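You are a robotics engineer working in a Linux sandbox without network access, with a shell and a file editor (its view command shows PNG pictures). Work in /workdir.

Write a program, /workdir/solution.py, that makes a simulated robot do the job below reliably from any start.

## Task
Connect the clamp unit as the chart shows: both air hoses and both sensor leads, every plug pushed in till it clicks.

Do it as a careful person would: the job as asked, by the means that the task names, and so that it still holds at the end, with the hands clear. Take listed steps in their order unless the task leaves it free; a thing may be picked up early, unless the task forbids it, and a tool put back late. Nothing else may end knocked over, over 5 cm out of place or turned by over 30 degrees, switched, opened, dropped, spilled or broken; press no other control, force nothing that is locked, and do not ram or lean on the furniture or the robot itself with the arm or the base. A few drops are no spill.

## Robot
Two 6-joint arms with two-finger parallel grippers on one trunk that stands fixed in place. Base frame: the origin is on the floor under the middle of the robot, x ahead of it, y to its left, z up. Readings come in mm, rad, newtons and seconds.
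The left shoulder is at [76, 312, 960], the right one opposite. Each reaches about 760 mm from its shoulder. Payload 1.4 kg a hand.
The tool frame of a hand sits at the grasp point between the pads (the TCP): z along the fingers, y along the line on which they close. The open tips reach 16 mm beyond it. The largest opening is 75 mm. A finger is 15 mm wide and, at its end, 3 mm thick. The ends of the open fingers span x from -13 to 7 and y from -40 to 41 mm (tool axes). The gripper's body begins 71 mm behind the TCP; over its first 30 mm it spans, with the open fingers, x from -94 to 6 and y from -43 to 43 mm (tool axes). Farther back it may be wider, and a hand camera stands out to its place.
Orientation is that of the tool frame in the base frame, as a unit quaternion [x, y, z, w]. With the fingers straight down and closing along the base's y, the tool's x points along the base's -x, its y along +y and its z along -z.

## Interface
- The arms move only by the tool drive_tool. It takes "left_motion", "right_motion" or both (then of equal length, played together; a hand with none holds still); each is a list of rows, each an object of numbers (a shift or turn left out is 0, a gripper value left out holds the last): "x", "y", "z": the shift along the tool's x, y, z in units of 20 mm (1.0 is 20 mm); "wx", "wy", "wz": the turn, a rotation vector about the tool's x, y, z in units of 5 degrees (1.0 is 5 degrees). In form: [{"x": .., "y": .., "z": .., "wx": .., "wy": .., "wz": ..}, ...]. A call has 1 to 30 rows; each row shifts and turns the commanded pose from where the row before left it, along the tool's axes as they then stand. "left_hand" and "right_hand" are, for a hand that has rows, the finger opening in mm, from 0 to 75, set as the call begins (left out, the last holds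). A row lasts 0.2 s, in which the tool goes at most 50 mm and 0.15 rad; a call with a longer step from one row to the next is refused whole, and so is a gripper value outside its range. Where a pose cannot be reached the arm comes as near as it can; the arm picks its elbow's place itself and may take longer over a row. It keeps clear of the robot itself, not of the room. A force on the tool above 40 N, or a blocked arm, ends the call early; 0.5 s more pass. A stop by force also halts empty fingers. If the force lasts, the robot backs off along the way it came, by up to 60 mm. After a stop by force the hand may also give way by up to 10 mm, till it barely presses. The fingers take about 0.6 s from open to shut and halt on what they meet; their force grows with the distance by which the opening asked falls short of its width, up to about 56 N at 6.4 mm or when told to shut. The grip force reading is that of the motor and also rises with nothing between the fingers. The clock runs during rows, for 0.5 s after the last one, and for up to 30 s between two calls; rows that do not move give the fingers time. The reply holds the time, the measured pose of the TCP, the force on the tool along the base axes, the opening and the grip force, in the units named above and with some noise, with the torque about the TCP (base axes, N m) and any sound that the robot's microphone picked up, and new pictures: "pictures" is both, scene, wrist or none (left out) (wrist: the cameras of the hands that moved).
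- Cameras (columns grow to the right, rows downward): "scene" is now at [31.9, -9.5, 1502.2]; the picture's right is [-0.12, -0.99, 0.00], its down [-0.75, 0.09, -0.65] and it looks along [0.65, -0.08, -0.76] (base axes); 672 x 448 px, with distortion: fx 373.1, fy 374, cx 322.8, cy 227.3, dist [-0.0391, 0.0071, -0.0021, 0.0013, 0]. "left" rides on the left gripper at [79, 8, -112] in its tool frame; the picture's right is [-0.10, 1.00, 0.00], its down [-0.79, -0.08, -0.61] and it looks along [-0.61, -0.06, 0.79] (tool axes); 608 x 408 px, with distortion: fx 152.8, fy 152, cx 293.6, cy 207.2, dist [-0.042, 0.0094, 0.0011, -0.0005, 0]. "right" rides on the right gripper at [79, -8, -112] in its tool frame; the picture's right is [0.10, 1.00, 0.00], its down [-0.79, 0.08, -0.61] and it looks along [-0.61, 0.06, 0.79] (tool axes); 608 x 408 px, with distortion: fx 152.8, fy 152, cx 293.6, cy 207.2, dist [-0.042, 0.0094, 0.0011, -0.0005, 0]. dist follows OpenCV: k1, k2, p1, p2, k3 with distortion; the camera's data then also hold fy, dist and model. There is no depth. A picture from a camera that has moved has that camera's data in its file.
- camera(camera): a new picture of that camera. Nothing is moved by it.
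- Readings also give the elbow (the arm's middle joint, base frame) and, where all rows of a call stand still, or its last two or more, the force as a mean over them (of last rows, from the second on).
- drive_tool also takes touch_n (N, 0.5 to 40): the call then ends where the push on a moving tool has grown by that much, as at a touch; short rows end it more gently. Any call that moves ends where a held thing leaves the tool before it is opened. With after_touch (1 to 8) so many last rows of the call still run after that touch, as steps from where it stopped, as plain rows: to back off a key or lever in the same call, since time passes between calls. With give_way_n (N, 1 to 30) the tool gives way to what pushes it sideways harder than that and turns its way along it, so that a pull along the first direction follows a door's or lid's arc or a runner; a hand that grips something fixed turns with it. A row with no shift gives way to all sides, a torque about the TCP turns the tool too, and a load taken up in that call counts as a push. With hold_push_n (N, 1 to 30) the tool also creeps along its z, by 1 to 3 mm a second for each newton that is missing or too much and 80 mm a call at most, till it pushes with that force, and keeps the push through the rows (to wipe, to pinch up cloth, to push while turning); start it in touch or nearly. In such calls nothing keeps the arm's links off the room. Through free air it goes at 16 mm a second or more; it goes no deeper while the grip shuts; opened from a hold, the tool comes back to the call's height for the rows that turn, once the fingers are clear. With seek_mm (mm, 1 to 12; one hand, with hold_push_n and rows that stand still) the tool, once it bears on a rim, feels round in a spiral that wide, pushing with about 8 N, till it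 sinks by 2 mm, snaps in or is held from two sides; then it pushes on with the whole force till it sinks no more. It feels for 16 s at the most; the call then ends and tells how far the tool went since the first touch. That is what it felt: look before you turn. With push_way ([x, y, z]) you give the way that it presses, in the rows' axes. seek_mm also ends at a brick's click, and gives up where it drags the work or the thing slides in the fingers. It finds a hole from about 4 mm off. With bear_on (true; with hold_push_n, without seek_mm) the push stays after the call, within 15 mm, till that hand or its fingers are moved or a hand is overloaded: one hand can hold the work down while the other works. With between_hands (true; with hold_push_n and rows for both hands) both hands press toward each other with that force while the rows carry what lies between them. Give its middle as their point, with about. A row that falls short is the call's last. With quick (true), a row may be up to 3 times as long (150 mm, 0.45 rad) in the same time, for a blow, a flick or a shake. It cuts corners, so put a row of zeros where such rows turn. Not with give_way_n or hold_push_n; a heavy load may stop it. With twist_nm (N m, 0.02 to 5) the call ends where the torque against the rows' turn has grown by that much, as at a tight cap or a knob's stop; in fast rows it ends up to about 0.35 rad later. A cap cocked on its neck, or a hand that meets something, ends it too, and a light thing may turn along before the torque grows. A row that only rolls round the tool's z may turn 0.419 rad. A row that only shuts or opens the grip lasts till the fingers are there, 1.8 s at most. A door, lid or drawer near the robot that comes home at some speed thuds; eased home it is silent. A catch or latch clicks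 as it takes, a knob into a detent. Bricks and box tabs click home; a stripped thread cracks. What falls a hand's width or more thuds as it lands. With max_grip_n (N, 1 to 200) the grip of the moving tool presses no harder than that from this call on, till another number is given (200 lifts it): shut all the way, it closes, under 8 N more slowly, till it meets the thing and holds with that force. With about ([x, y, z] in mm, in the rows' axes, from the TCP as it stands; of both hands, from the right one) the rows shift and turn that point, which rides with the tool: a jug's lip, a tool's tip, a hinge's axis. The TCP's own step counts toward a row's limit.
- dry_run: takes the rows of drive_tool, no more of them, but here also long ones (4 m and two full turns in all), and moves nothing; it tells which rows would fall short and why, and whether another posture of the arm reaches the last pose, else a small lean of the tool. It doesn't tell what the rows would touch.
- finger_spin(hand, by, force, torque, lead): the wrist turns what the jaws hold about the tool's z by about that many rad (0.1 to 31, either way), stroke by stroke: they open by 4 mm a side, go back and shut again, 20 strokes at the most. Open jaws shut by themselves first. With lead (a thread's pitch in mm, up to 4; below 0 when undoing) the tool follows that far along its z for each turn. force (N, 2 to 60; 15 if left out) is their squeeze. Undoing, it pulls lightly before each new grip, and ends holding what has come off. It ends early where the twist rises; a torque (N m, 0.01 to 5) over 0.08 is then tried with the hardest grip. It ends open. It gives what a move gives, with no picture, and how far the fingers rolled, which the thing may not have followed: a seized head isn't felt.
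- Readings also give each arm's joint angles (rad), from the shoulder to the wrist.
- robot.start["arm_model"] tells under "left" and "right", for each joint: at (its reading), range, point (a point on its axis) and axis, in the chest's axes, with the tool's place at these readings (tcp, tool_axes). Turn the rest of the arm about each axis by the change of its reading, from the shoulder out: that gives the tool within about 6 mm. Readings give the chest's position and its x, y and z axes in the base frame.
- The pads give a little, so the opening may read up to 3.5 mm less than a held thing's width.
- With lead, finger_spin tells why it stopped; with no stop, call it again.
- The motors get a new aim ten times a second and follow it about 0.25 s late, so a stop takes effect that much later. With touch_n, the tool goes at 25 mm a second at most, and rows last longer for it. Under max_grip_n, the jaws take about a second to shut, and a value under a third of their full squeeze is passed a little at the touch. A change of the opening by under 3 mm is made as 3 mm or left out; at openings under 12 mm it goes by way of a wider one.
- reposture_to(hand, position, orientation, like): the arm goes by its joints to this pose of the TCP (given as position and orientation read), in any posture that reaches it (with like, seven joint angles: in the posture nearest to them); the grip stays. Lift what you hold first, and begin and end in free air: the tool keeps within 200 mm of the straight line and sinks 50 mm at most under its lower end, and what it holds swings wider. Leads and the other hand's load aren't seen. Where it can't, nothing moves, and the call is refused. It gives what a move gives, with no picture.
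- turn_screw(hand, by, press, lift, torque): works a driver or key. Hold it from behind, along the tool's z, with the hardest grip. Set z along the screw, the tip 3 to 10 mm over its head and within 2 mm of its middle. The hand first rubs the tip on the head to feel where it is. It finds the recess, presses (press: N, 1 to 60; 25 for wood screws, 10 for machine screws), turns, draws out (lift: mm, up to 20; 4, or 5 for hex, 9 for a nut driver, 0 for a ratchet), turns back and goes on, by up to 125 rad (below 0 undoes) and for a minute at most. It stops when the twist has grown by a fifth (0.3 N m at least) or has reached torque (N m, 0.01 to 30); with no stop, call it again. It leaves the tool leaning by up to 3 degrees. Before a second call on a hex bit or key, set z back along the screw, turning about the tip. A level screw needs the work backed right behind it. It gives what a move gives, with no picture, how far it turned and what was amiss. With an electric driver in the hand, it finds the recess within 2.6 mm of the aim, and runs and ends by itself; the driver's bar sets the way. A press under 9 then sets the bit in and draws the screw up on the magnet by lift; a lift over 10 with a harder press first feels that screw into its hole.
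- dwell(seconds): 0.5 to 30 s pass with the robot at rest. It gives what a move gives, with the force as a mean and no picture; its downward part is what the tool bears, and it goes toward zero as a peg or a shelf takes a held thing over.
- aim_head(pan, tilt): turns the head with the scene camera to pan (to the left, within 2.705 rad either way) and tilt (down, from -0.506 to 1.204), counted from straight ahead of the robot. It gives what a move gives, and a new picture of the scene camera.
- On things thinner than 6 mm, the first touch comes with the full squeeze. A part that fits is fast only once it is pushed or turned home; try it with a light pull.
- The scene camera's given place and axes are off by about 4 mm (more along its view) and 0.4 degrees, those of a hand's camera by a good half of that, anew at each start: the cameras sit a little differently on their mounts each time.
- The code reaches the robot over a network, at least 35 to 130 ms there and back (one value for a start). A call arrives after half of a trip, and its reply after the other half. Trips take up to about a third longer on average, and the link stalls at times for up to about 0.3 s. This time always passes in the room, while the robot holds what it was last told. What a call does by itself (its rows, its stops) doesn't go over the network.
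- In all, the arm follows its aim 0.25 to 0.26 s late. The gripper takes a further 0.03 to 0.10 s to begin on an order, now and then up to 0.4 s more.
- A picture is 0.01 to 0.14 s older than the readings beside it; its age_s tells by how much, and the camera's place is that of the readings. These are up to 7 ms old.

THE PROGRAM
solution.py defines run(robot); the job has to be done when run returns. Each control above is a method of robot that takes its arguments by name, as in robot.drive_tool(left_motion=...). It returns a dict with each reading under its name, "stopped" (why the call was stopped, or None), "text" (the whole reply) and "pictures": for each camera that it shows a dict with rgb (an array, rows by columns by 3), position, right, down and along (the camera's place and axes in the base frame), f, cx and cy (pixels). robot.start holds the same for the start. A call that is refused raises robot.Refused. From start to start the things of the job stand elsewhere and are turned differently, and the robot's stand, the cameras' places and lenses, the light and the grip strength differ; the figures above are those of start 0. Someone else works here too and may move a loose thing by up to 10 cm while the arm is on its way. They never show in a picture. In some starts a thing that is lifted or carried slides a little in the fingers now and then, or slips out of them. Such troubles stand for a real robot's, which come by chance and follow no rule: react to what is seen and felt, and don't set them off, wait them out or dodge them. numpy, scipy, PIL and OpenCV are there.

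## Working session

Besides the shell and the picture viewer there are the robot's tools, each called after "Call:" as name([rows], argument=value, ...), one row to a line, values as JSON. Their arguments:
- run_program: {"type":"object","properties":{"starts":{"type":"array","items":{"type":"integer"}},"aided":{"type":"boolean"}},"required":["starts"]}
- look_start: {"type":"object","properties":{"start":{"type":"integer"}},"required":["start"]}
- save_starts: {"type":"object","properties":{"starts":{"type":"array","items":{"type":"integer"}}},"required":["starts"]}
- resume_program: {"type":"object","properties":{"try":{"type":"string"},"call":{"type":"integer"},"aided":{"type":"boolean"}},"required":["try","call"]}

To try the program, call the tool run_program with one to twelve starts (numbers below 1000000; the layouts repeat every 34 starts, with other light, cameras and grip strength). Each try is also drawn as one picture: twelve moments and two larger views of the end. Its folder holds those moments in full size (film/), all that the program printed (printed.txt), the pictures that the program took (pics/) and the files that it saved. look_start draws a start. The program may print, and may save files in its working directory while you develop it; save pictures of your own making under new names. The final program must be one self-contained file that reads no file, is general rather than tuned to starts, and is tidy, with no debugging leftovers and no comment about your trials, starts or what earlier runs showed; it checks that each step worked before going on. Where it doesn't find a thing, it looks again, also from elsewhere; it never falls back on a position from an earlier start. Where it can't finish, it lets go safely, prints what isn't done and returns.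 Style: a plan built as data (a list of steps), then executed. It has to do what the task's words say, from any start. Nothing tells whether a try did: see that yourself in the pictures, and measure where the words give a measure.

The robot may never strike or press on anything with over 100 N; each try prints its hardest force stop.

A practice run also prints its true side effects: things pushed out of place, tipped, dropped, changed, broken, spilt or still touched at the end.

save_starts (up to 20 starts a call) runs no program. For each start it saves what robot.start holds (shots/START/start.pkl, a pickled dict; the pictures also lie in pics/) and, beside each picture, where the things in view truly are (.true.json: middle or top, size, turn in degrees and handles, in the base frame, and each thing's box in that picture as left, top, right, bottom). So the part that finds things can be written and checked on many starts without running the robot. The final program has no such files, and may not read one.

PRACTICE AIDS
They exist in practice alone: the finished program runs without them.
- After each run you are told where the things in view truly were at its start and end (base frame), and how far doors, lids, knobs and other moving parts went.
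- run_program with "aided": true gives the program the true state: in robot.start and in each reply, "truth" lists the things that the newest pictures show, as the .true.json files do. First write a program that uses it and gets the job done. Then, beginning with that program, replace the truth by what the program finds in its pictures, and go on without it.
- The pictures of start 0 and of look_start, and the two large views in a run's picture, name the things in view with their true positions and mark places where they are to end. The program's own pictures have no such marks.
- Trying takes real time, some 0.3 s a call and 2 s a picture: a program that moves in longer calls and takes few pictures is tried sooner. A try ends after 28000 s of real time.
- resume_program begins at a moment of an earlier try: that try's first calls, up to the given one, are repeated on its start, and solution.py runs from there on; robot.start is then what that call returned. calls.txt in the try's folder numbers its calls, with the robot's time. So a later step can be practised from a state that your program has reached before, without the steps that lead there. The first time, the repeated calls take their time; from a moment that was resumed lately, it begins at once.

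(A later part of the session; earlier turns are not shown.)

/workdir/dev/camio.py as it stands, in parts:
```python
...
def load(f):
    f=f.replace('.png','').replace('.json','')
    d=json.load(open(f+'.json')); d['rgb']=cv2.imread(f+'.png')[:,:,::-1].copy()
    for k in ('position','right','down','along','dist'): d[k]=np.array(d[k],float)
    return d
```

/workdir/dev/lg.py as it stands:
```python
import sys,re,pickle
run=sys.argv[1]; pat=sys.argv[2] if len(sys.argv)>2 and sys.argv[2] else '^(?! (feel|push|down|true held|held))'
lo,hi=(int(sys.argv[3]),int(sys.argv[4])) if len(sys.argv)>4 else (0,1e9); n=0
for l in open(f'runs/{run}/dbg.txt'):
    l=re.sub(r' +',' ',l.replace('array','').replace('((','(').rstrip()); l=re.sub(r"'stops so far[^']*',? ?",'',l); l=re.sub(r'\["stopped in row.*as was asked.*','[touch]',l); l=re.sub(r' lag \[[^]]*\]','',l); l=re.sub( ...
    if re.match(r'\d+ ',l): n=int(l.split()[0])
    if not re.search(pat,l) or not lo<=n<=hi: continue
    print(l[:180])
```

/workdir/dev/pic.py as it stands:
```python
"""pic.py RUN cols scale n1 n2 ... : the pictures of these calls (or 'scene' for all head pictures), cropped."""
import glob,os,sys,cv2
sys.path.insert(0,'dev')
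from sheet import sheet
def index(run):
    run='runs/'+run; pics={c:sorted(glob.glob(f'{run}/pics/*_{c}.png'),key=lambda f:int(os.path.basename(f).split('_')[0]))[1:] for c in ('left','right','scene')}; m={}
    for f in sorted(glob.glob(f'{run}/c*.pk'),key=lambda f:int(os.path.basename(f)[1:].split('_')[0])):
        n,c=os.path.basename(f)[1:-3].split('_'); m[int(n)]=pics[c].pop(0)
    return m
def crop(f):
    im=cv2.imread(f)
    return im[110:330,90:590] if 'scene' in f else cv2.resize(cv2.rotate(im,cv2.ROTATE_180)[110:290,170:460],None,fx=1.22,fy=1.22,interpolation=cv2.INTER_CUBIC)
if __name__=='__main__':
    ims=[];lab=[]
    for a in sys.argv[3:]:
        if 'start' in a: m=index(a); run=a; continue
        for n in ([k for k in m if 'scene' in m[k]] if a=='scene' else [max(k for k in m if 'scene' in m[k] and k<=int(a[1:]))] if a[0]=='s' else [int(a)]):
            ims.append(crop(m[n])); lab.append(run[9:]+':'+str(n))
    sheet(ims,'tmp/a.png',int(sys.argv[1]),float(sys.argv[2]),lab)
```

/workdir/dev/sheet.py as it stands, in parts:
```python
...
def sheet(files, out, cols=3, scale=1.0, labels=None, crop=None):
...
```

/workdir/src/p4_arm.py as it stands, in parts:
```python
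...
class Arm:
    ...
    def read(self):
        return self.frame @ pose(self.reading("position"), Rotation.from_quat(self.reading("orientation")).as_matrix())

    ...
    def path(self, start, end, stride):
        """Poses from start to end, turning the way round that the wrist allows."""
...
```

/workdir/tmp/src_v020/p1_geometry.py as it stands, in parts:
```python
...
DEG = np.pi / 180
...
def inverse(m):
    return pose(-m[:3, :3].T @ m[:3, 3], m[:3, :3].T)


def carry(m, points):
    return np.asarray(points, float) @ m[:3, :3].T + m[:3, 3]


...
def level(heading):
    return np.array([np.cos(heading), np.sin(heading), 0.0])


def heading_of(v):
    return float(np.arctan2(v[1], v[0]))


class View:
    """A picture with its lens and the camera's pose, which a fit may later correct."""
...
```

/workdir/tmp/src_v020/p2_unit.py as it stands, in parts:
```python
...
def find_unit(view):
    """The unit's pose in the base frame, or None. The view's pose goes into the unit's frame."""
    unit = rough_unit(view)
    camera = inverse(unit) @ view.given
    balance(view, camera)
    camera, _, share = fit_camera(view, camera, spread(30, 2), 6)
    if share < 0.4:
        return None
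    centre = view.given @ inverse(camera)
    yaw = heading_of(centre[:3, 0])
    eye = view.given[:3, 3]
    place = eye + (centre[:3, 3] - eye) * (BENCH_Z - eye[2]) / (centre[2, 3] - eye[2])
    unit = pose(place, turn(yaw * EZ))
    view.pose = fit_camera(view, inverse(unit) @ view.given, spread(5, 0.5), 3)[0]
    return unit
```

View /workdir/tmp/a.png

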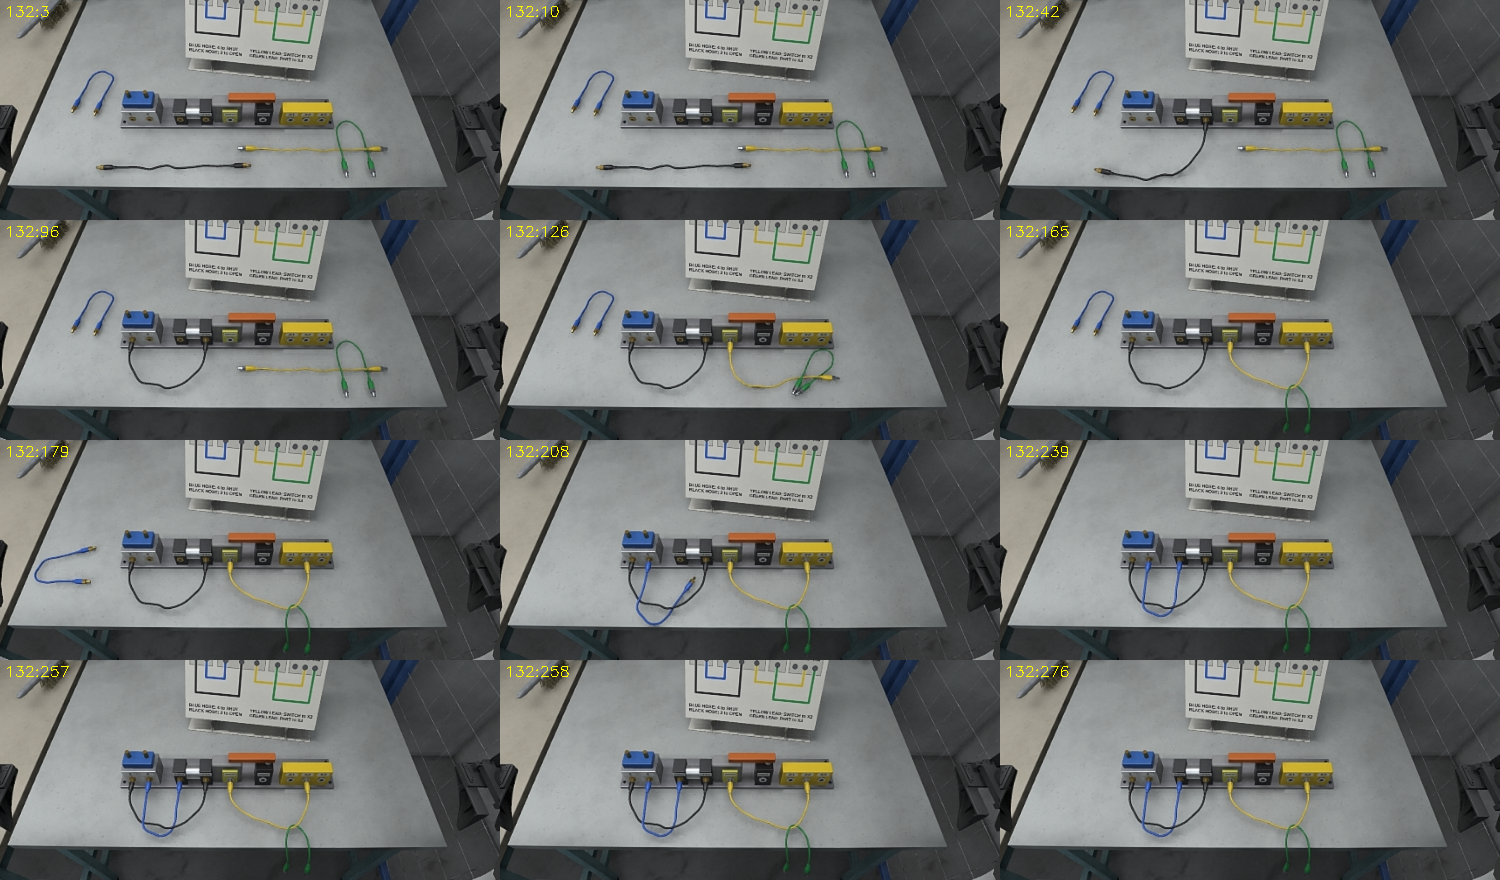

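```bash
cd /workdir; export OMP_NUM_THREADS=1 OPENBLAS_NUM_THREADS=1; ls shots/1 shots/1/pics; cat dev/layouts.py; cat dev/sheet.py; python3 - <<'E'
import json
t=json.load(open('/workdir/shots/1/pics/'+[f for f in __import__('os').listdir('/workdir/shots/1/pics') if 'scene.true' in f][0]))
print(t if len(str(t))<3000 else str(t)[:3000])
E
```

```text
shots/1:
pics
start.pkl

shots/1/pics:
000_left.json
000_left.png
000_left.true.json
000_right.json
000_right.png
000_right.true.json
000_scene.json
000_scene.png
000_scene.true.json
import pickle,json,sys
exec(open('src/p1_geometry.py').read()+open('src/p2_unit.py').read())
out={}
for st in range(34):
    s=pickle.load(open(f'shots/{st}/start.pkl','rb')); v=View(s['pictures']['scene']); U=find_unit(v)
    T=json.load(open(f'shots/{st}/pics/000_scene.true.json'))
    if isinstance(T,dict): T=T['things']
    out[st]=(U,v.pose,T)
pickle.dump(out,open('tmp/layouts.pk','wb'))
import sys, cv2, numpy as np
def sheet(files, out, cols=3, scale=1.0, labels=None, crop=None):
    ims=[]
    for i,f in enumerate(files):
        im=cv2.imread(f) if isinstance(f,str) else f
        if crop: im=im[crop[1]:crop[3],crop[0]:crop[2]]
        if scale!=1: im=cv2.resize(im,None,fx=scale,fy=scale,interpolation=cv2.INTER_AREA if scale<1 else cv2.INTER_CUBIC)
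        im=im.copy()
        cv2.putText(im,str(labels[i]) if labels else (f[-30:] if isinstance(f,str) else str(i)),(4,16),0,0.5,(0,255,255),1)
        ims.append(im)
    h=max(i.shape[0] for i in ims); w=max(i.shape[1] for i in ims)
    rows=(len(ims)+cols-1)//cols
    S=np.zeros((rows*h,cols*w,3),np.uint8)
    for i,im in enumerate(ims):
        S[(i//cols)*h:(i//cols)*h+im.shape[0],(i%cols)*w:(i%cols)*w+im.shape[1]]=im
    cv2.imwrite(out,S)
if __name__=='__main__':
    sheet(sys.argv[4:],sys.argv[1],int(sys.argv[2]),float(sys.argv[3]))
{'time_s': 0.0, 'things': [{'name': 'blue air hose', 'centre': [582.0, 369.0, 744.0], 'corners': [[514.0, 327.0, 747.0], [622.0, 336.0, 743.0], [626.0, 401.0, 743.0], [511.0, 403.0, 747.0]], 'top_z': 747.0, 'box': [167, 200, 199, 225]}, {'name': 'blue hose plug', 'centre': [484.0, 402.0, 747.0], 'size': [15.0, 15.0, 57.0], 'yaw': -87.0, 'tilt': 90, 'foot_top_z': [737.0, 757.0], 'box': [164, 225, 170, 243]}, {'name': 'blue hose plug', 'centre': [488.0, 326.0, 747.0], 'size': [15.0, 15.0, 57.0], 'yaw': -87.0, 'tilt': 90, 'foot_top_z': [737.0, 757.0], 'box': [191, 221, 197, 239]}, {'name': 'black air hose', 'centre': [325.0, 124.0, 744.0], 'corners': [[322.0, -39.0, 747.0], [322.0, -39.0, 747.0], [328.0, 287.0, 747.0], [328.0, 287.0, 747.0]], 'top_z': 747.0, 'box': [202, 270, 325, 283]}, {'name': 'black hose plug', 'centre': [328.0, 313.0, 747.0], 'size': [15.0, 15.0, 57.0], 'yaw': -1.0, 'tilt': 90, 'foot_top_z': [737.0, 757.0], 'box': [181, 278, 203, 285]}, {'name': 'black hose plug', 'centre': [321.0, -66.0, 747.0], 'size': [15.0, 15.0, 57.0], 'yaw': -1.0, 'tilt': 90, 'foot_top_z': [737.0, 757.0], 'box': [325, 268, 346, 274]}, {'name': 'yellow sensor lead', 'centre': [387.0, -251.0, 744.0], 'corners': [[364.0, -412.0, 747.0], [411.0, -89.0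, 747.0], [411.0, -89.0, 747.0], [364.0, -412.0, 747.0]], 'top_z': 747.0, 'box': [340, 239, 456, 245]}, {'name': 'yellow sensor plug', 'centre': [415.0, -63.0, 747.0], 'size': [15.0, 15.0, 57.0], 'yaw': -8.0, 'tilt': 90, 'foot_top_z': [737.0, 757.0], 'box': [320, 237, 340, 242]}, {'name': 'yellow sensor plug', 'centre': [360.0, -438.0, 747.0], 'size': [15.0, 15.0, 57.0], 'yaw': -8.0, 'tilt': 90, 'foot_top_z': [737.0, 757.0], 'box': [456, 240, 477, 246]}, {'name': 'green sensor lead', 'centre': [671.0, -474.0, 744.0], 'corners': [[609.0, -524.0, 747.0], [724.0, -485.0, 742.0], [711.0, -442.0, 742.0], [595.0, -449.0, 747.0]], 'top_z': 747.0, 'box': [433, 155, 466, 177]}, {'name': 'green sensor plug', 'centre': [569.0, -454.0, 747.0], 'size': [15.0, 15.0, 57.0], 'yaw': -79.0, 'tilt': 90, 'foot_top_z': [737.0, 757.0], 'box': [443, 176, 454, 191]}, {'name': 'green sensor plug', 'centre': [583.0, -529.0, 747.0], 'size': [15.0, 15.0, 57.0], 'yaw': -79.0, 'tilt': 90, 'foot_top_z': [737.0, 757.0], 'box': [465, 171, 476, 186]}]}
```

```bash
cd /workdir; export OMP_NUM_THREADS=1 OPENBLAS_NUM_THREADS=1; cat > dev/plot_lay.py <<'E'
import pickle,json,sys; sys.path.insert(0,'dev')
exec(open('src/p1_geometry.py').read()+open('src/p2_unit.py').read())
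from sheet import sheet
L=pickle.load(open('tmp/layouts.pk','rb')); ims=[];lab=[]
for st,(U,cam,T) in L.items():
    if U is None:
        u=[t for t in T if 'unit' in t['name']]
        print(st,[t['name'] for t in T if 'plug' not in t['name']], u[:1])
E
python3 dev/plot_lay.py | cut -c1-400 | head -20; python3 - <<'E'
import sys; sys.path.insert(0,'/workdir/dev')
from sheet import sheet
sheet([f'/workdir/shots/{s}/pics/000_scene.png' for s in (1,2,9,17,19,20,22,24,26,31,32,12)],'/workdir/tmp/a.png',3,1.0,[1,2,9,17,19,20,22,24,26,31,32,12],crop=(90,90,600,350))
E
```

```text
1 ['blue air hose', 'black air hose', 'yellow sensor lead', 'green sensor lead'] []
2 ['blue air hose', 'black air hose', 'yellow sensor lead', 'green sensor lead'] []
9 ['blue air hose', 'black air hose', 'yellow sensor lead', 'green sensor lead'] []
17 ['blue air hose', 'black air hose', 'yellow sensor lead', 'green sensor lead'] []
19 ['blue air hose', 'black air hose', 'yellow sensor lead', 'green sensor lead'] []
20 ['blue air hose', 'black air hose', 'yellow sensor lead', 'green sensor lead'] []
22 ['blue air hose', 'black air hose', 'yellow sensor lead', 'green sensor lead', 'connection chart'] []
24 ['blue air hose', 'black air hose', 'yellow sensor lead', 'green sensor lead'] []
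26 ['blue air hose', 'black air hose', 'yellow sensor lead', 'green sensor lead', 'connection chart'] []
31 ['blue air hose', 'black air hose', 'yellow sensor lead', 'green sensor lead', 'connection chart'] []
32 ['blue air hose', 'black air hose', 'yellow sensor lead', 'green sensor lead', 'connection chart'] []
```

View /workdir/tmp/a.png

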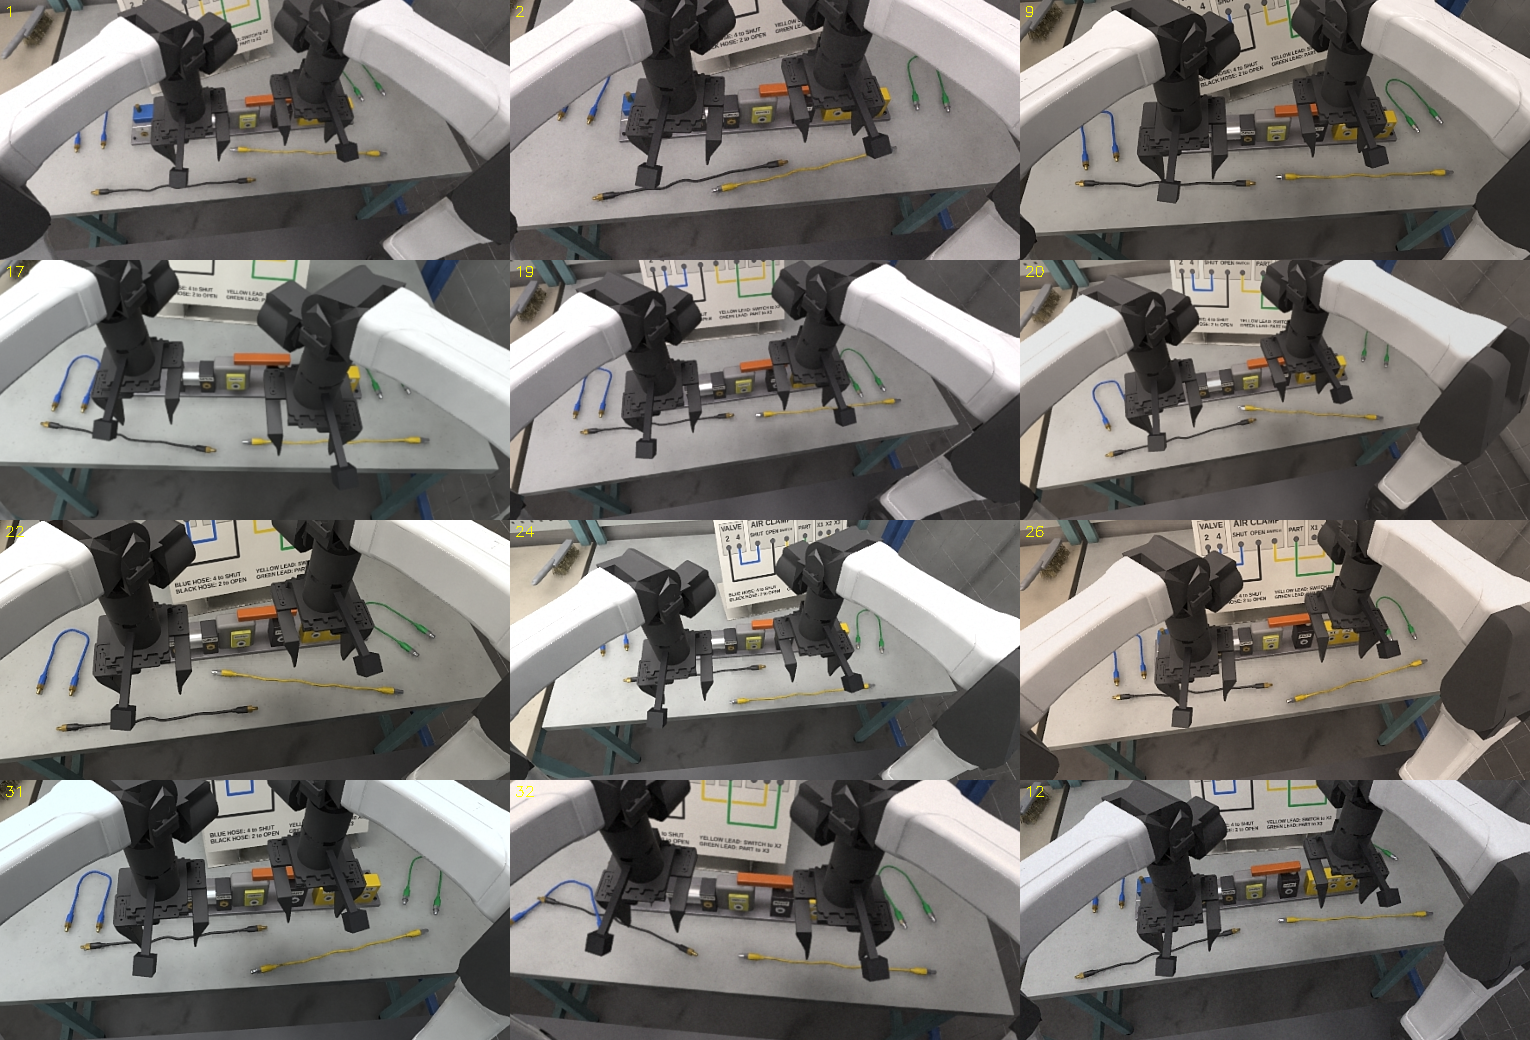

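```bash
cd /workdir; export OMP_NUM_THREADS=1 OPENBLAS_NUM_THREADS=1; cat > dev/layouts.py <<'E'
import pickle,json,sys
exec(open('src/p1_geometry.py').read()+open('src/p2_unit.py').read().replace('share < 0.4','share < 0.1'))
out=pickle.load(open('tmp/layouts.pk','rb'))
for st in range(34):
    if out[st][0] is not None: continue
    s=pickle.load(open(f'shots/{st}/start.pkl','rb')); v=View(s['pictures']['scene']); U=find_unit(v)
    T=json.load(open(f'shots/{st}/pics/000_scene.true.json'))
    if isinstance(T,dict): T=T['things']
    out[st]=(U,v.pose,T); print(st, None if U is None else (U[:3,3].round(), round(heading_of(U[:3,0])/DEG)))
pickle.dump(out,open('tmp/layouts2.pk','wb'))
E
python3 dev/layouts.py
cat > dev/plot_lay.py <<'E'
import pickle,json,sys; sys.path.insert(0,'dev')
exec(open('src/p1_geometry.py').read()+open('src/p2_unit.py').read())
from sheet import sheet
L=pickle.load(open('tmp/layouts2.pk','rb')); ims=[];lab=[]
C={'blue':(255,80,0),'black':(0,0,0),'yellow':(0,180,200),'green':(0,150,0)}
for st,(U,cam,T) in L.items():
    if U is None: continue
    im=np.full((150,320,3),255,np.uint8); px=lambda p:(int(160-p[1]/4),int(90-p[0]/4))
    cv2.rectangle(im,px((-184,605)),px((330,-605)),(150,150,150)); cv2.rectangle(im,px((0,325)),px((105,-325)),(100,100,100),-1)
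    for t in T:
        c=C.get(t['name'].split()[0])
        if c is None: continue
        if 'plug' in t['name']:
            p=carry(inverse(U),t['centre']); d=28*level((t['yaw']+90)*DEG-heading_of(U[:3,0])); cv2.line(im,px(p-d),px(p+d),c,3)
        else:
            q=[px(p) for p in carry(inverse(U),t['corners'])]
            for a,b in zip(q,q[1:]): cv2.line(im,a,b,c,1)
    ims.append(im); lab.append('%d  %d %d %d'%(st,U[0,3],U[1,3],heading_of(U[:3,0])/DEG))
sheet(ims,'tmp/a.png',5,1.0,lab)
E
sed -i 's/(0,255,255),1)/(0,0,255) if im.mean()>200 else (0,255,255),1)/' dev/sheet.py; python3 dev/plot_lay.py
```

```text
1 (array([457., -86., 740.]), 0)
2 (array([478., -66., 740.]), -17)
9 (array([461., -82., 740.]), -10)
17 (array([515.,  19., 740.]), 1)
19 None
20 (array([468., -78., 740.]), -15)
22 None
24 (array([507., -76., 740.]), 0)
26 (array([ 514., -124.,  740.]), -8)
31 (array([466., -47., 740.]), -11)
32 (array([468.,  73., 740.]), -8)
```

View /workdir/tmp/a.png

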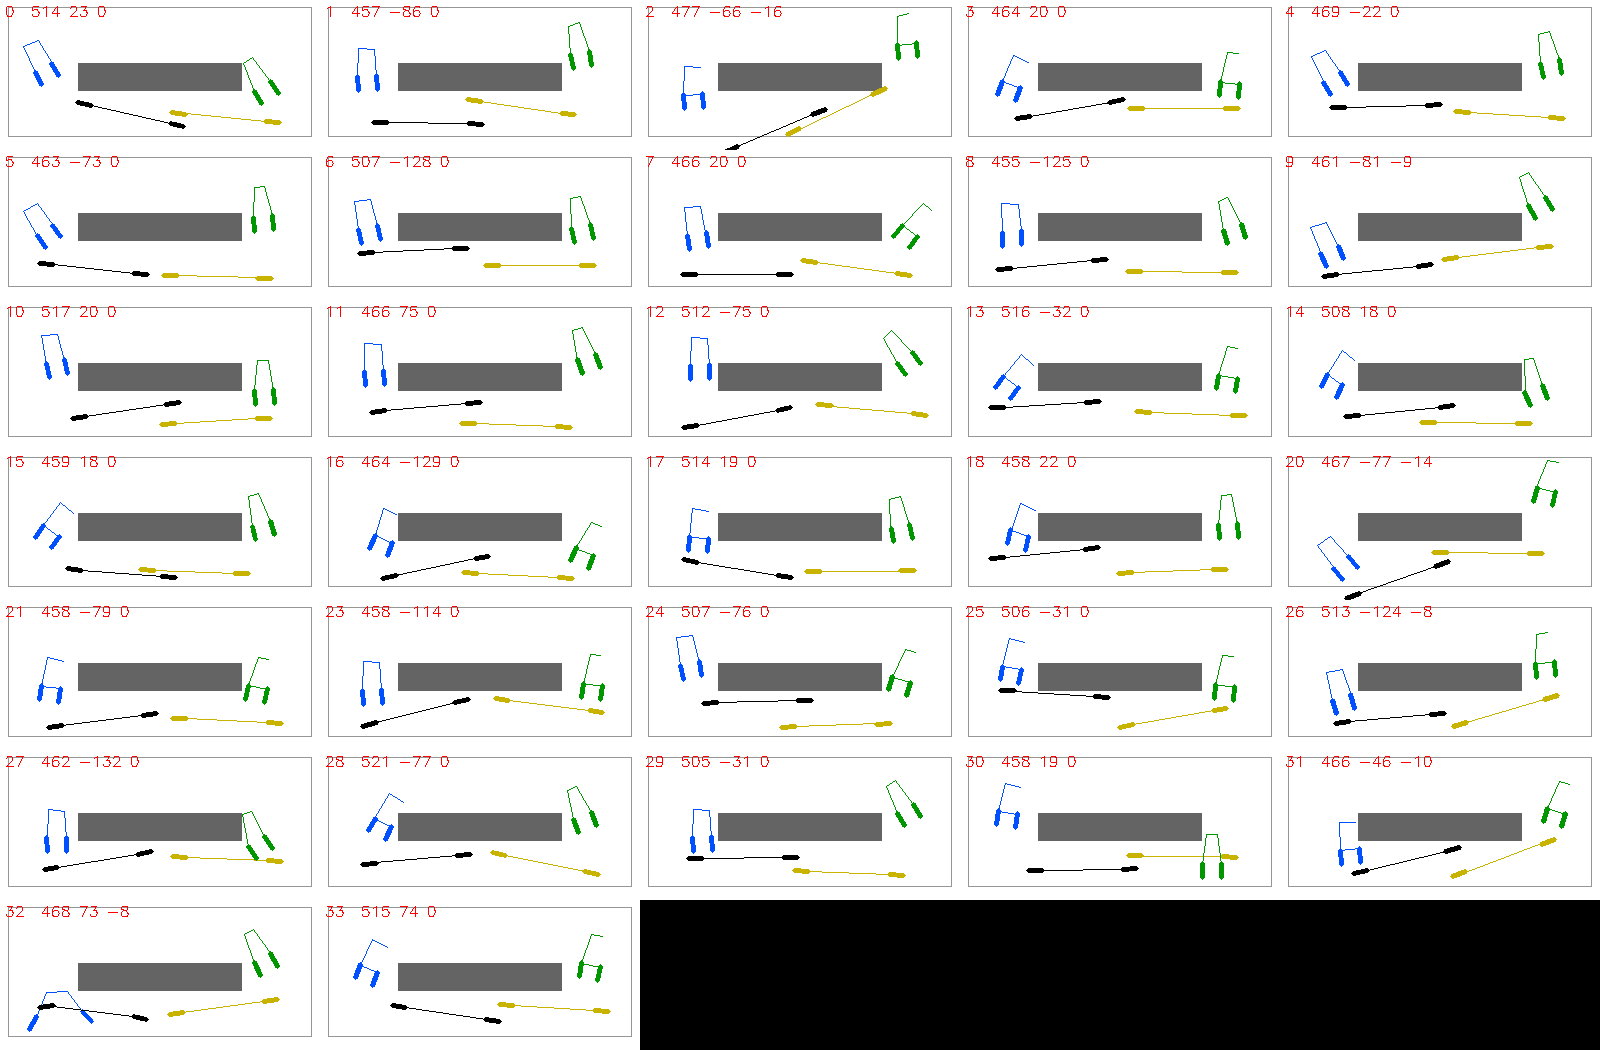

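```bash
cd /workdir; export OMP_NUM_THREADS=1 OPENBLAS_NUM_THREADS=1; python3 dev/lg.py 021_start114 'plan|TROUBLE|truth|turn|between|touch' 170 500 | cut -c1-190; python3 dev/lg.py 021_start131 'plan|TROUBLE|truth|turn' 200 500; python3 - <<'E'
import sys,cv2; sys.path.insert(0,'/workdir/dev')
from sheet import sheet
from pic import index,crop
ims=[cv2.resize(cv2.imread('/workdir/shots/32/pics/000_scene.png')[180:310,70:300],None,fx=3,fy=3,interpolation=cv2.INTER_CUBIC),
cv2.resize(cv2.imread('/workdir/shots/32/pics/000_left.png')[60:300,80:500],None,fx=1.6,fy=1.6,interpolation=cv2.INTER_CUBIC),
cv2.resize(cv2.imread(index('021_start132')[10])[210:300,390:540],None,fx=4.4,fy=4.4,interpolation=cv2.INTER_CUBIC)]
m=index('021_start114'); print([k for k in m if 'scene' in m[k]])
k=[k for k in m if 'scene' in m[k]]
ims+=[cv2.resize(cv2.imread(m[n])[170:310,330:580],None,fx=2.7,fy=2.7,interpolation=cv2.INTER_CUBIC) for n in k[-5:]]
sheet(ims,'/workdir/tmp/a.png',2,1.0)
E
```

```text
179 touch 0.00 sunk -0.7 at [43.41 453.12 17.42] F [-0.2, -0.1, 3.2] w 34.6 0.0 [touch]
 between [42.4 445.3 7.1 0.3 -81.2] 0.95 miss [-2.2 -0.4 -0. 0.3 0.5 1.]
 truth [([-47., 107., 7.]), 63.0, 90), ([-8., 219., 50.]), 90.0, 90)]
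plan blue hose SHUT left F [-54.6 114.2 7.2 -0.1 -27.5] 28.0 0.0 [0.]
210 touch 0.49 sunk -0.1 at [-61.75 113.92 16.8] F [0.2, 0.0, 5.9] w 34.6 0.1 [touch]
 between [-55.2 113.5 7.2 0.4 -26.9] 0.96 miss [-0.1 3. -0. 0.2 0.2 0.2]
 truth [([87., -406., 7.]), -55.0, 90), ([130., -468., 7.]), -55.0, 90)]
plan green lead None right B [85.7 -397.2 7.2 0.2 -143.2] 35.0 0.0 [inf inf inf inf 17.1 20.21]
turn round to [0. -385. 7.2 -0. 180.]
244 touch 0.28 sunk -4.5 at [97.55 -400.82 20.72] F [-2.7, 2.0, 0.8] w 34.6 0.1 [touch]
 between [95.3 -398.5 7.2 0. -134.4] 0.45 miss [-4.4 0. 0.1 0.2 1.1 9.5]
 truth [([-10., -385., 8.]), -69.0, 89), ([120., -477., 7.]), -22.0, 90)]
plan green lead None right B [-10.6 -377.1 7.2 0.1 -163.2] 14.0 0.0 [inf inf inf inf inf 51.76]
turn round to [0. -437.1 7.2 -0. 64.7]
257 touch 0.53 sunk -0.3 at [-6.43 -374.26 17.52] F [0.1, 0.3, 4.6] w 34.6 0.1 [touch]
 between [-11.5 -377.1 7.2 -0.2 -159.] 0.95 miss [-3.3 -2. -0. -0.4 0.5 0.3]
 truth [([-12., -497., 7.]), -4.0, 90), ([-9., -623., -209.]), -65.0, 6)]
plan green lead None right B [-15.9 -495.3 7.2 0.3 86.2] 14.0 0.0 [inf inf 27.7]
turn round to [-20. -475.3 7.2 -0. 59.8]
271 touch 0.00 sunk -1.9 at [-15.17 -496.68 18.74] F [3.1, -1.8, 3.6] w 34.9 0.0 [touch]
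 between [-17.9 -494.4 7.1 -0.2 86.3] 0.95 miss [-2.9 0.2 -0.1 0.3 0.6 0.1]
 truth [([-16., -474., 7.]), -18.0, 90)]
plan green lead PART right F [-20.9 -473.3 7.2 0.5 69.2] 28.0 -9.0 [31.5 1.5]
287 touch 0.94 sunk -1.7 at [-22.02 -478.21 18.23] F [-1.6, 1.0, 1.0] w 34.9 0.3 [touch]
 between [-20.5 -473.4 7.1 0.3 70.7] 0.96 miss [-2.2 -1.8 -0.1 0. 0.9 -1.1]
 truth [([-9., -111., 50.]), -90.0, 90), ([-54., -261., 7.]), -129.0, 90)]
plan green lead X3 right F [-61.3 -252.3 7.2 -0.1 -37.4] 28.0 -9.0 [4.93]
316 touch 0.57 sunk -12.1 at [-71.27 -248.16 28.76] F [-1.9, -0.3, 3.8] w 34.6 0.0 [touch]
 between [-62.8 -252.3 7.2 0.1 -39.1] 0.96 miss [3.9 2.3 -12.1 0.9 -0.4 0.]
323 touch 0.52 sunk -5.2 at [-74.48 -248.08 21.72] F [-2.6, -0.6, 3.3] w 34.6 0.0 [touch]
 between [-62.5 -252.3 7.2 0.1 -38.9] 0.97 miss [7.1 1.9 -5.2 1.6 -2.6 -0.]
329 touch 0.51 sunk -4.0 at [-76.42 -247.51 20.41] F [-2.5, -0.6, 3.3] w 34.6 0.0 [touch]
 between [-62.7 -252.5 7.2 0. -38.8] 0.97 miss [8.8 1.8 -4. 2.1 -4.8 -0.2]
TROUBLE 331 the fingers did not get round the plug
TROUBLE 332 the right arm: out of reach
 truth [([-9., -111., 50.]), -90.0, 90), ([-54., -261., 7.]), -129.0, 90)]
plan green lead X3 right F [-61.8 -252.1 7.2 -0.2 -37.9] 28.0 -9.0 [4.91]
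337 touch 0.64 sunk -10.1 at [-71.3 -249.67 26.84] F [-1.4, -0.2, 3.3] w 34.6 0.0 [touch]
 between [-62.8 -252.4 7.2 0. -38.8] 0.97 miss [3.8 2.7 -10.1 0.8 -0.7 -0.]
344 touch 0.52 sunk -7.3 at [-73.98 -248.02 23.97] F [-0.6, 0.0, 2.2] w 34.6 0.0 [touch]
 between [-62.9 -252.2 7.2 0. -38.9] 0.97 miss [6.2 2.2 -7.3 1.6 -2.3 -0.4]
350 touch 0.58 sunk -6.6 at [-75.02 -248.25 23.03] F [-2.2, -0.6, 3.1] w 34.6 0.0 [touch]
 between [-62.7 -252.4 7.2 0.1 -39.] 0.96 miss [7.5 2. -6.6 2.1 -4.3 -0.6]
TROUBLE 352 the fingers did not get round the plug
 truth [([-15., -386., 7.]), -68.0, 90), ([93., -489., 7.]), -32.0, 90)]
plan green lead None right B [-8.4 -382.6 7.2 0.3 -157.7] 14.0 0.0 [inf inf inf inf inf 23.46]
turn round to [-120. -462.6 7.2 -0. -120.]
 truth [([-129., -469., 7.]), -19.0, 90), ([37., -451., 7.]), 31.0, 90)]
plan green lead PART right F [39.3 -444.9 7.2 -0. -60.4] 28.0 0.0 [25. 25. 25. 0.]
 truth [([-125., -267., 7.]), 29.0, 90), ([-15., -107., 50.]), 90.0, 89)]
plan green lead X3 right F [-124.2 -261.6 7.2 -0.1 -59.7] 28.0 0.0 [0.]
[2, 9, 40, 71, 102, 154, 174, 206, 237, 252, 266, 279, 312, 333]
```

View /workdir/tmp/a.png

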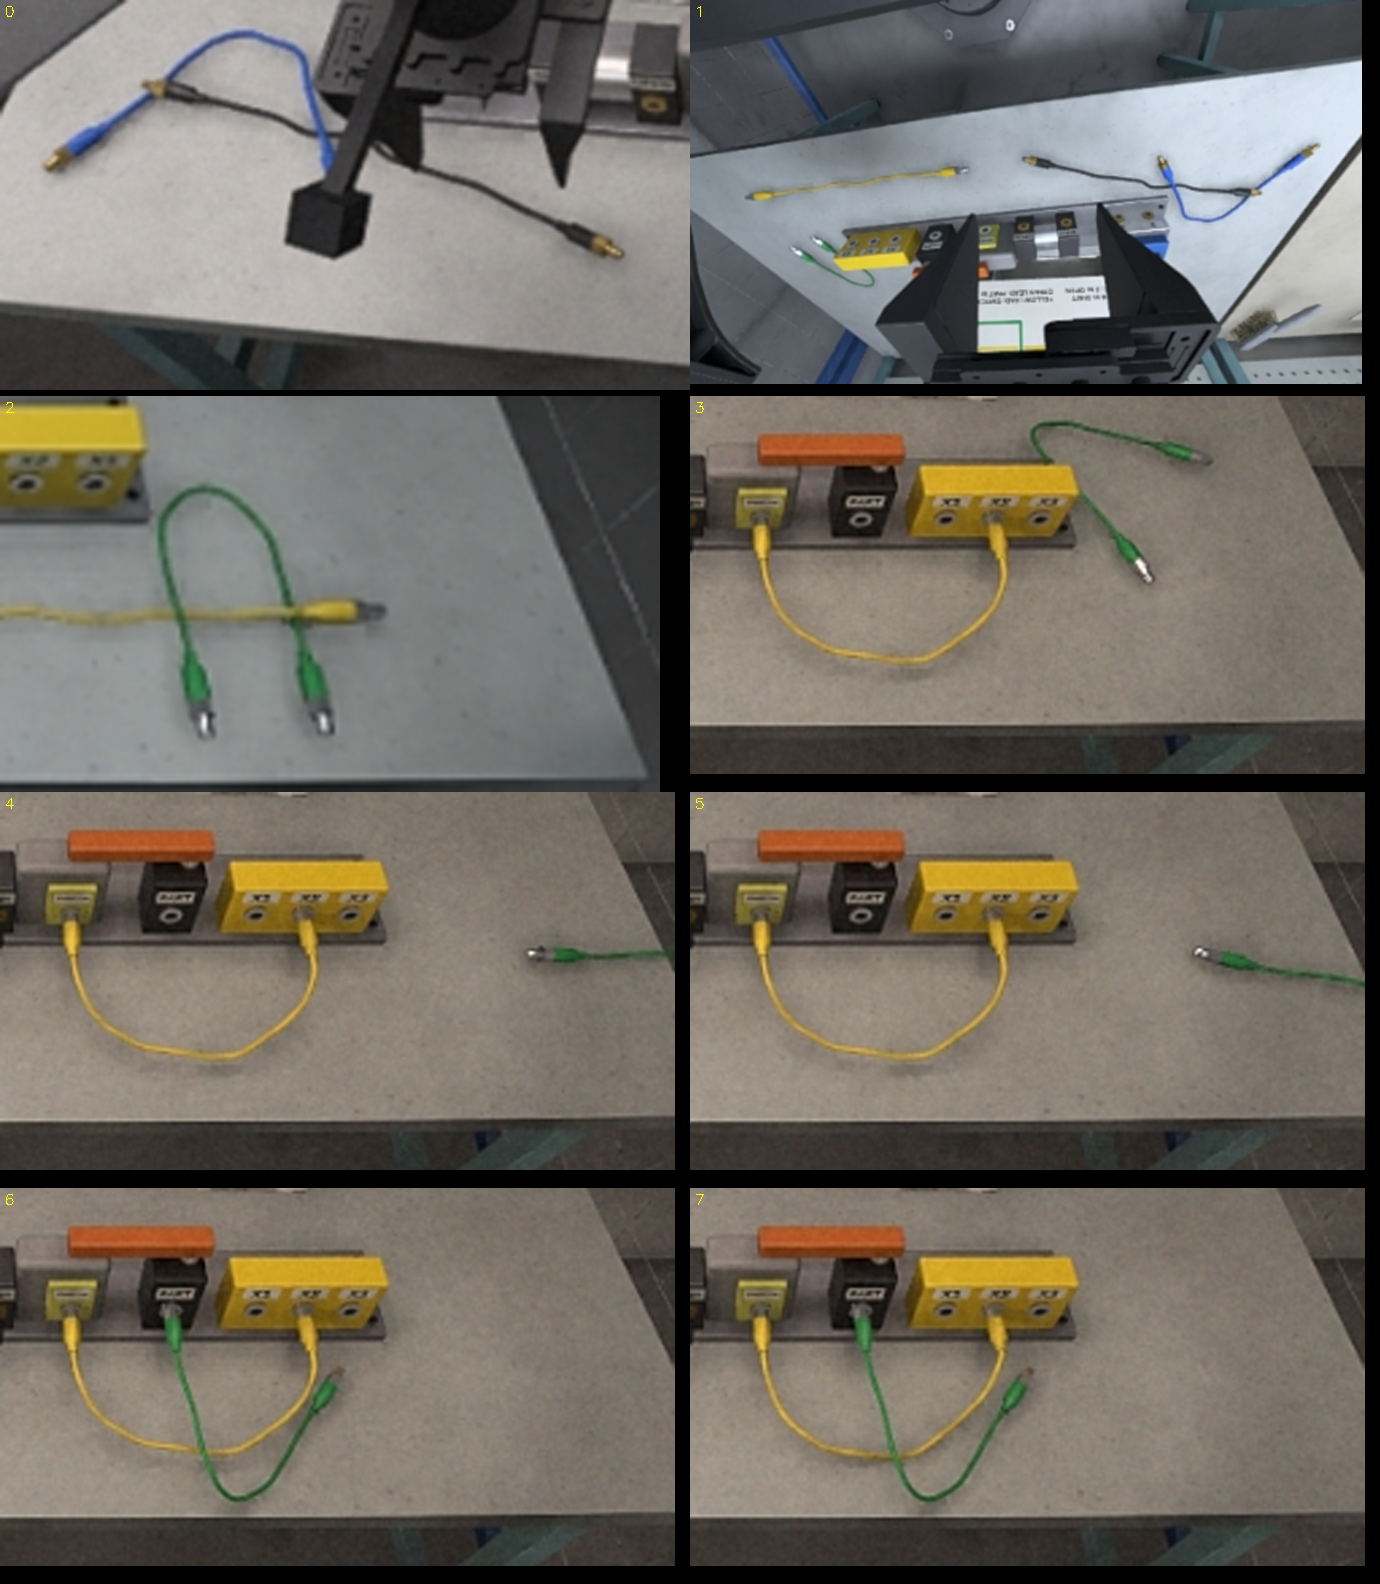

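```bash
cd /workdir; export OMP_NUM_THREADS=1 OPENBLAS_NUM_THREADS=1; python3 dev/lg.py 021_start114 '.' 312 333 | cut -c1-200; python3 dev/pic.py 4 1.1 021_start114 313 316 323 329; python3 - <<'E'
import pickle
L=pickle.load(open('/workdir/runs/021_start114/log.pkl','rb'))
for n in range(316,333):
    name,k,r=L[n-1]
    rows=k.get('right_motion',[])
    import numpy as np
    tot=np.sum([[x.get(c,0) for c in ('x','y','z','wx','wy','wz')] for x in rows],0)*[20,20,20,5,5,5] if rows else 0
    print(n,len(rows),np.round(tot,1),r['right_position'],r['right_joint angles'],r['right_contact_force'],[l[:150] for l in r['text'].split('\n') if 'reach' in l])
E
```

```text
313 hover 0.58 at [-73.02 -244.56 78.23] F [-0.4, -0.2, 1.0] w 34.6 0.0
 found green lead [([-62.9, -251.2, 7.6, -0.7, -39.]), 0.97)]
 down -3.7 [-1.9 -0.3 3.8]
316 touch 0.57 sunk -12.1 at [-71.27 -248.16 28.76] F [-1.9, -0.3, 3.8] w 34.6 0.0 [touch]
 between [-62.8 -252.3 7.2 0.1 -39.1] 0.96 miss [3.9 2.3 -12.1 0.9 -0.4 0.]
 down -5.2 [-1.1 -0.8 2.]
 down -3.1 [-0.6 -0.4 2.5]
 down -3.6 [-0.7 -1.2 2.1]
 down -3.0 [-2.6 -0.6 3.3]
323 touch 0.52 sunk -5.2 at [-74.48 -248.08 21.72] F [-2.6, -0.6, 3.3] w 34.6 0.0 [touch]
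 between [-62.5 -252.3 7.2 0.1 -38.9] 0.97 miss [7.1 1.9 -5.2 1.6 -2.6 -0.]
 down -4.3 [-0.1 -0.3 2.2]
 down -2.9 [-1.1 -0.2 2.1]
 down -1.4 [-2.5 -0.6 3.3]
329 touch 0.51 sunk -4.0 at [-76.42 -247.51 20.41] F [-2.5, -0.6, 3.3] w 34.6 0.0 [touch]
 between [-62.7 -252.5 7.2 0. -38.8] 0.97 miss [8.8 1.8 -4. 2.1 -4.8 -0.2]
TROUBLE 331 the fingers did not get round the plug
TROUBLE 332 the right arm: out of reach
 found green lead [([-61.8, -252.1, 7.2, -0.2, -37.9]), 0.96), ([-158.4, -137.1, 7.1, -0.5, -163.8]), 0.8), ([-75.9, -243.1, 7.2, 1.6, 149.2]), 0.76)]
 truth [([-9., -111., 50.]), -90.0, 90), ([-54., -261., 7.]), -129.0, 90)]
plan green lead X3 right F [-61.8 -252.1 7.2 -0.2 -37.9] 28.0 -9.0 [4.91]Traceback (most recent call last):
  File "<stdin>", line 8, in <module>
KeyError: 'right_position'
```

View /workdir/tmp/a.png

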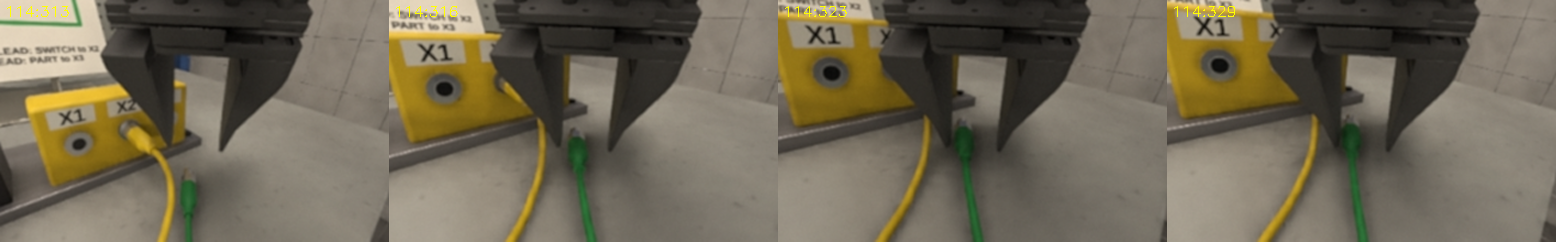

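```bash
cd /workdir; python3 - <<'E'
import pickle
import numpy as np
L=pickle.load(open('/workdir/runs/021_start114/log.pkl','rb'))
for n in list(range(314,333))+list(range(350,len(L)+1)):
    name,k,r=L[n-1]
    if name!='drive_tool': continue
    rows=k.get('right_motion',[])
    tot=np.sum([[x.get(c,0) for c in ('x','y','z','wx','wy','wz')] for x in rows],0)*[20,20,20,5,5,5] if rows else 0
    print(n,len(rows),np.round(tot,1),r['right_position'],r['right_joint angles'],r['right_contact_force'],[l[:250] for l in r['text'].split('\n') if 'reach' in l])
E
cat runs/021_start114/printed.txt; python3 - <<'E'
import pickle
print(pickle.load(open('/workdir/shots/12/start.pkl','rb'))['arm_model']['right']['range'])
E
```

```text
314 3 [20.   2.8 42.7  0.7 -1.   3. ] [441.7, -327.2, 773.0] [0.019, 0.518, 0.0, 2.091, 0.175, 1.962, 0.78] [-2.1, 0.0, 6.3] []
315 8 [18.  -0.7 30.   0.   0.   0. ] [442.0, -328.8, 769.3] [0.019, 0.532, 0.0, 2.091, 0.162, 1.969, 0.778] [-1.9, -0.3, 3.8] []
317 1 [-4.6  0.2 -7.7  0.   0.   0. ] [438.9, -328.0, 776.0] [0.021, 0.51, 0.0, 2.089, 0.197, 1.969, 0.778] [-0.1, 0.0, -0.6] []
318 2 [-0.8  5.4  0.6 -0.   0.  -0. ] [440.1, -325.6, 777.2] [0.028, 0.518, 0.0, 2.065, 0.23, 1.969, 0.78] [-3.4, -1.4, 1.2] []
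319 8 [18.  -0.7 30.   0.   0.   0. ] [440.5, -327.0, 772.0] [0.024, 0.534, 0.0, 2.065, 0.215, 1.972, 0.778] [-1.1, -0.8, 2.0] []
320 8 [18.  -0.7 30.   0.   0.   0. ] [439.7, -328.0, 768.9] [0.024, 0.541, 0.0, 2.072, 0.202, 1.976, 0.778] [-0.6, -0.4, 2.5] []
321 8 [18.  -0.7 30.   0.   0.   0. ] [438.9, -327.8, 765.3] [0.026, 0.552, 0.0, 2.073, 0.192, 1.979, 0.778] [-0.7, -1.2, 2.1] []
322 8 [18.  -0.7 30.   0.   0.   0. ] [438.9, -328.6, 762.3] [0.024, 0.564, 0.0, 2.066, 0.195, 1.981, 0.778] [-2.6, -0.6, 3.3] []
324 1 [-4.6  0.2 -7.7  0.   0.   0. ] [436.5, -329.0, 769.1] [0.023, 0.541, 0.0, 2.065, 0.225, 1.979, 0.778] [-1.0, 0.4, -1.0] []
325 2 [-3.2  8.   2.1  0.  -0.   0. ] [437.7, -327.4, 769.6] [0.028, 0.56, 0.0, 2.023, 0.278, 1.979, 0.778] [-4.1, -0.4, 1.3] []
326 8 [18.  -0.7 30.   0.   0.   0. ] [437.4, -327.3, 765.3] [0.028, 0.572, 0.0, 2.026, 0.267, 1.981, 0.777] [-0.1, -0.3, 2.2] []
327 8 [18.  -0.7 30.   0.   0.   0. ] [436.8, -328.1, 762.4] [0.03, 0.578, 0.0, 2.033, 0.251, 1.988, 0.777] [-1.1, -0.2, 2.1] []
328 8 [18.  -0.7 30.   0.   0.   0. ] [437.1, -327.8, 761.0] [0.03, 0.583, 0.0, 2.03, 0.25, 1.99, 0.778] [-2.5, -0.6, 3.3] []
330 1 [-4.6  0.2 -7.7  0.   0.   0. ] [435.7, -327.8, 767.3] [0.03, 0.571, 0.0, 2.016, 0.291, 1.988, 0.778] [-1.0, -0.1, -1.4] []
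331 3 [-4.4  9.4  2.8  0.1 -0.   0.1] [436.8, -326.1, 767.5] [0.035, 0.592, 0.0, 1.972, 0.346, 1.99, 0.778] [-5.6, -0.7, 2.9] []
332 14 [  43.6 -233.9 -241.8  -12.    31.4  -47.5] [243.7, -467.9, 1021.2] [-0.602, 0.098, 0.0, 1.574, 1.522, 1.632, -0.578] [0.4, 0.2, -0.9] ['right hand out of reach, approached as far as the arm can: row 13 (row 13: joint 4 at its end (1 is at the shoulder); short by 11.0 mm and 0.035 rad)']
351 1 [-4.6  0.2 -7.7  0.   0.   0. ] [437.1, -328.1, 770.0] [0.028, 0.559, 0.0, 2.023, 0.283, 1.986, 0.771] [-0.8, -0.1, 0.1] []
352 2 [-3.2  8.5  2.1  0.3 -0.   0.5] [438.1, -326.2, 770.9] [0.035, 0.579, 0.0, 1.976, 0.344, 1.988, 0.773] [-5.2, -1.0, 2.8] []
353 14 [  44.  -234.1 -238.8  -12.3   31.2  -49.1] [241.9, -476.6, 1021.0] [-0.623, 0.108, 0.0, 1.566, 1.518, 1.637, -0.637] [0.1, 0.5, -0.5] ['right hand out of reach, approached as far as the arm can: row 13 (row 13: joint 4 at its end (1 is at the shoulder); short by 4.0 mm and 0.017 rad)']
green lead: the fingers did not get round the plug
green lead: the right arm: out of reach
green lead: the fingers did not get round the plug
Stopped: the right arm: out of reach
Not done: green lead to X3
[[-2.58309, 3.01942], [-1.53589, 2.05949], [0.0, 0.0], [0.03491, 3.05433], [-1.53589, 1.53589], [0.03491, 3.10669], [-2.05949, 2.05949]]
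```

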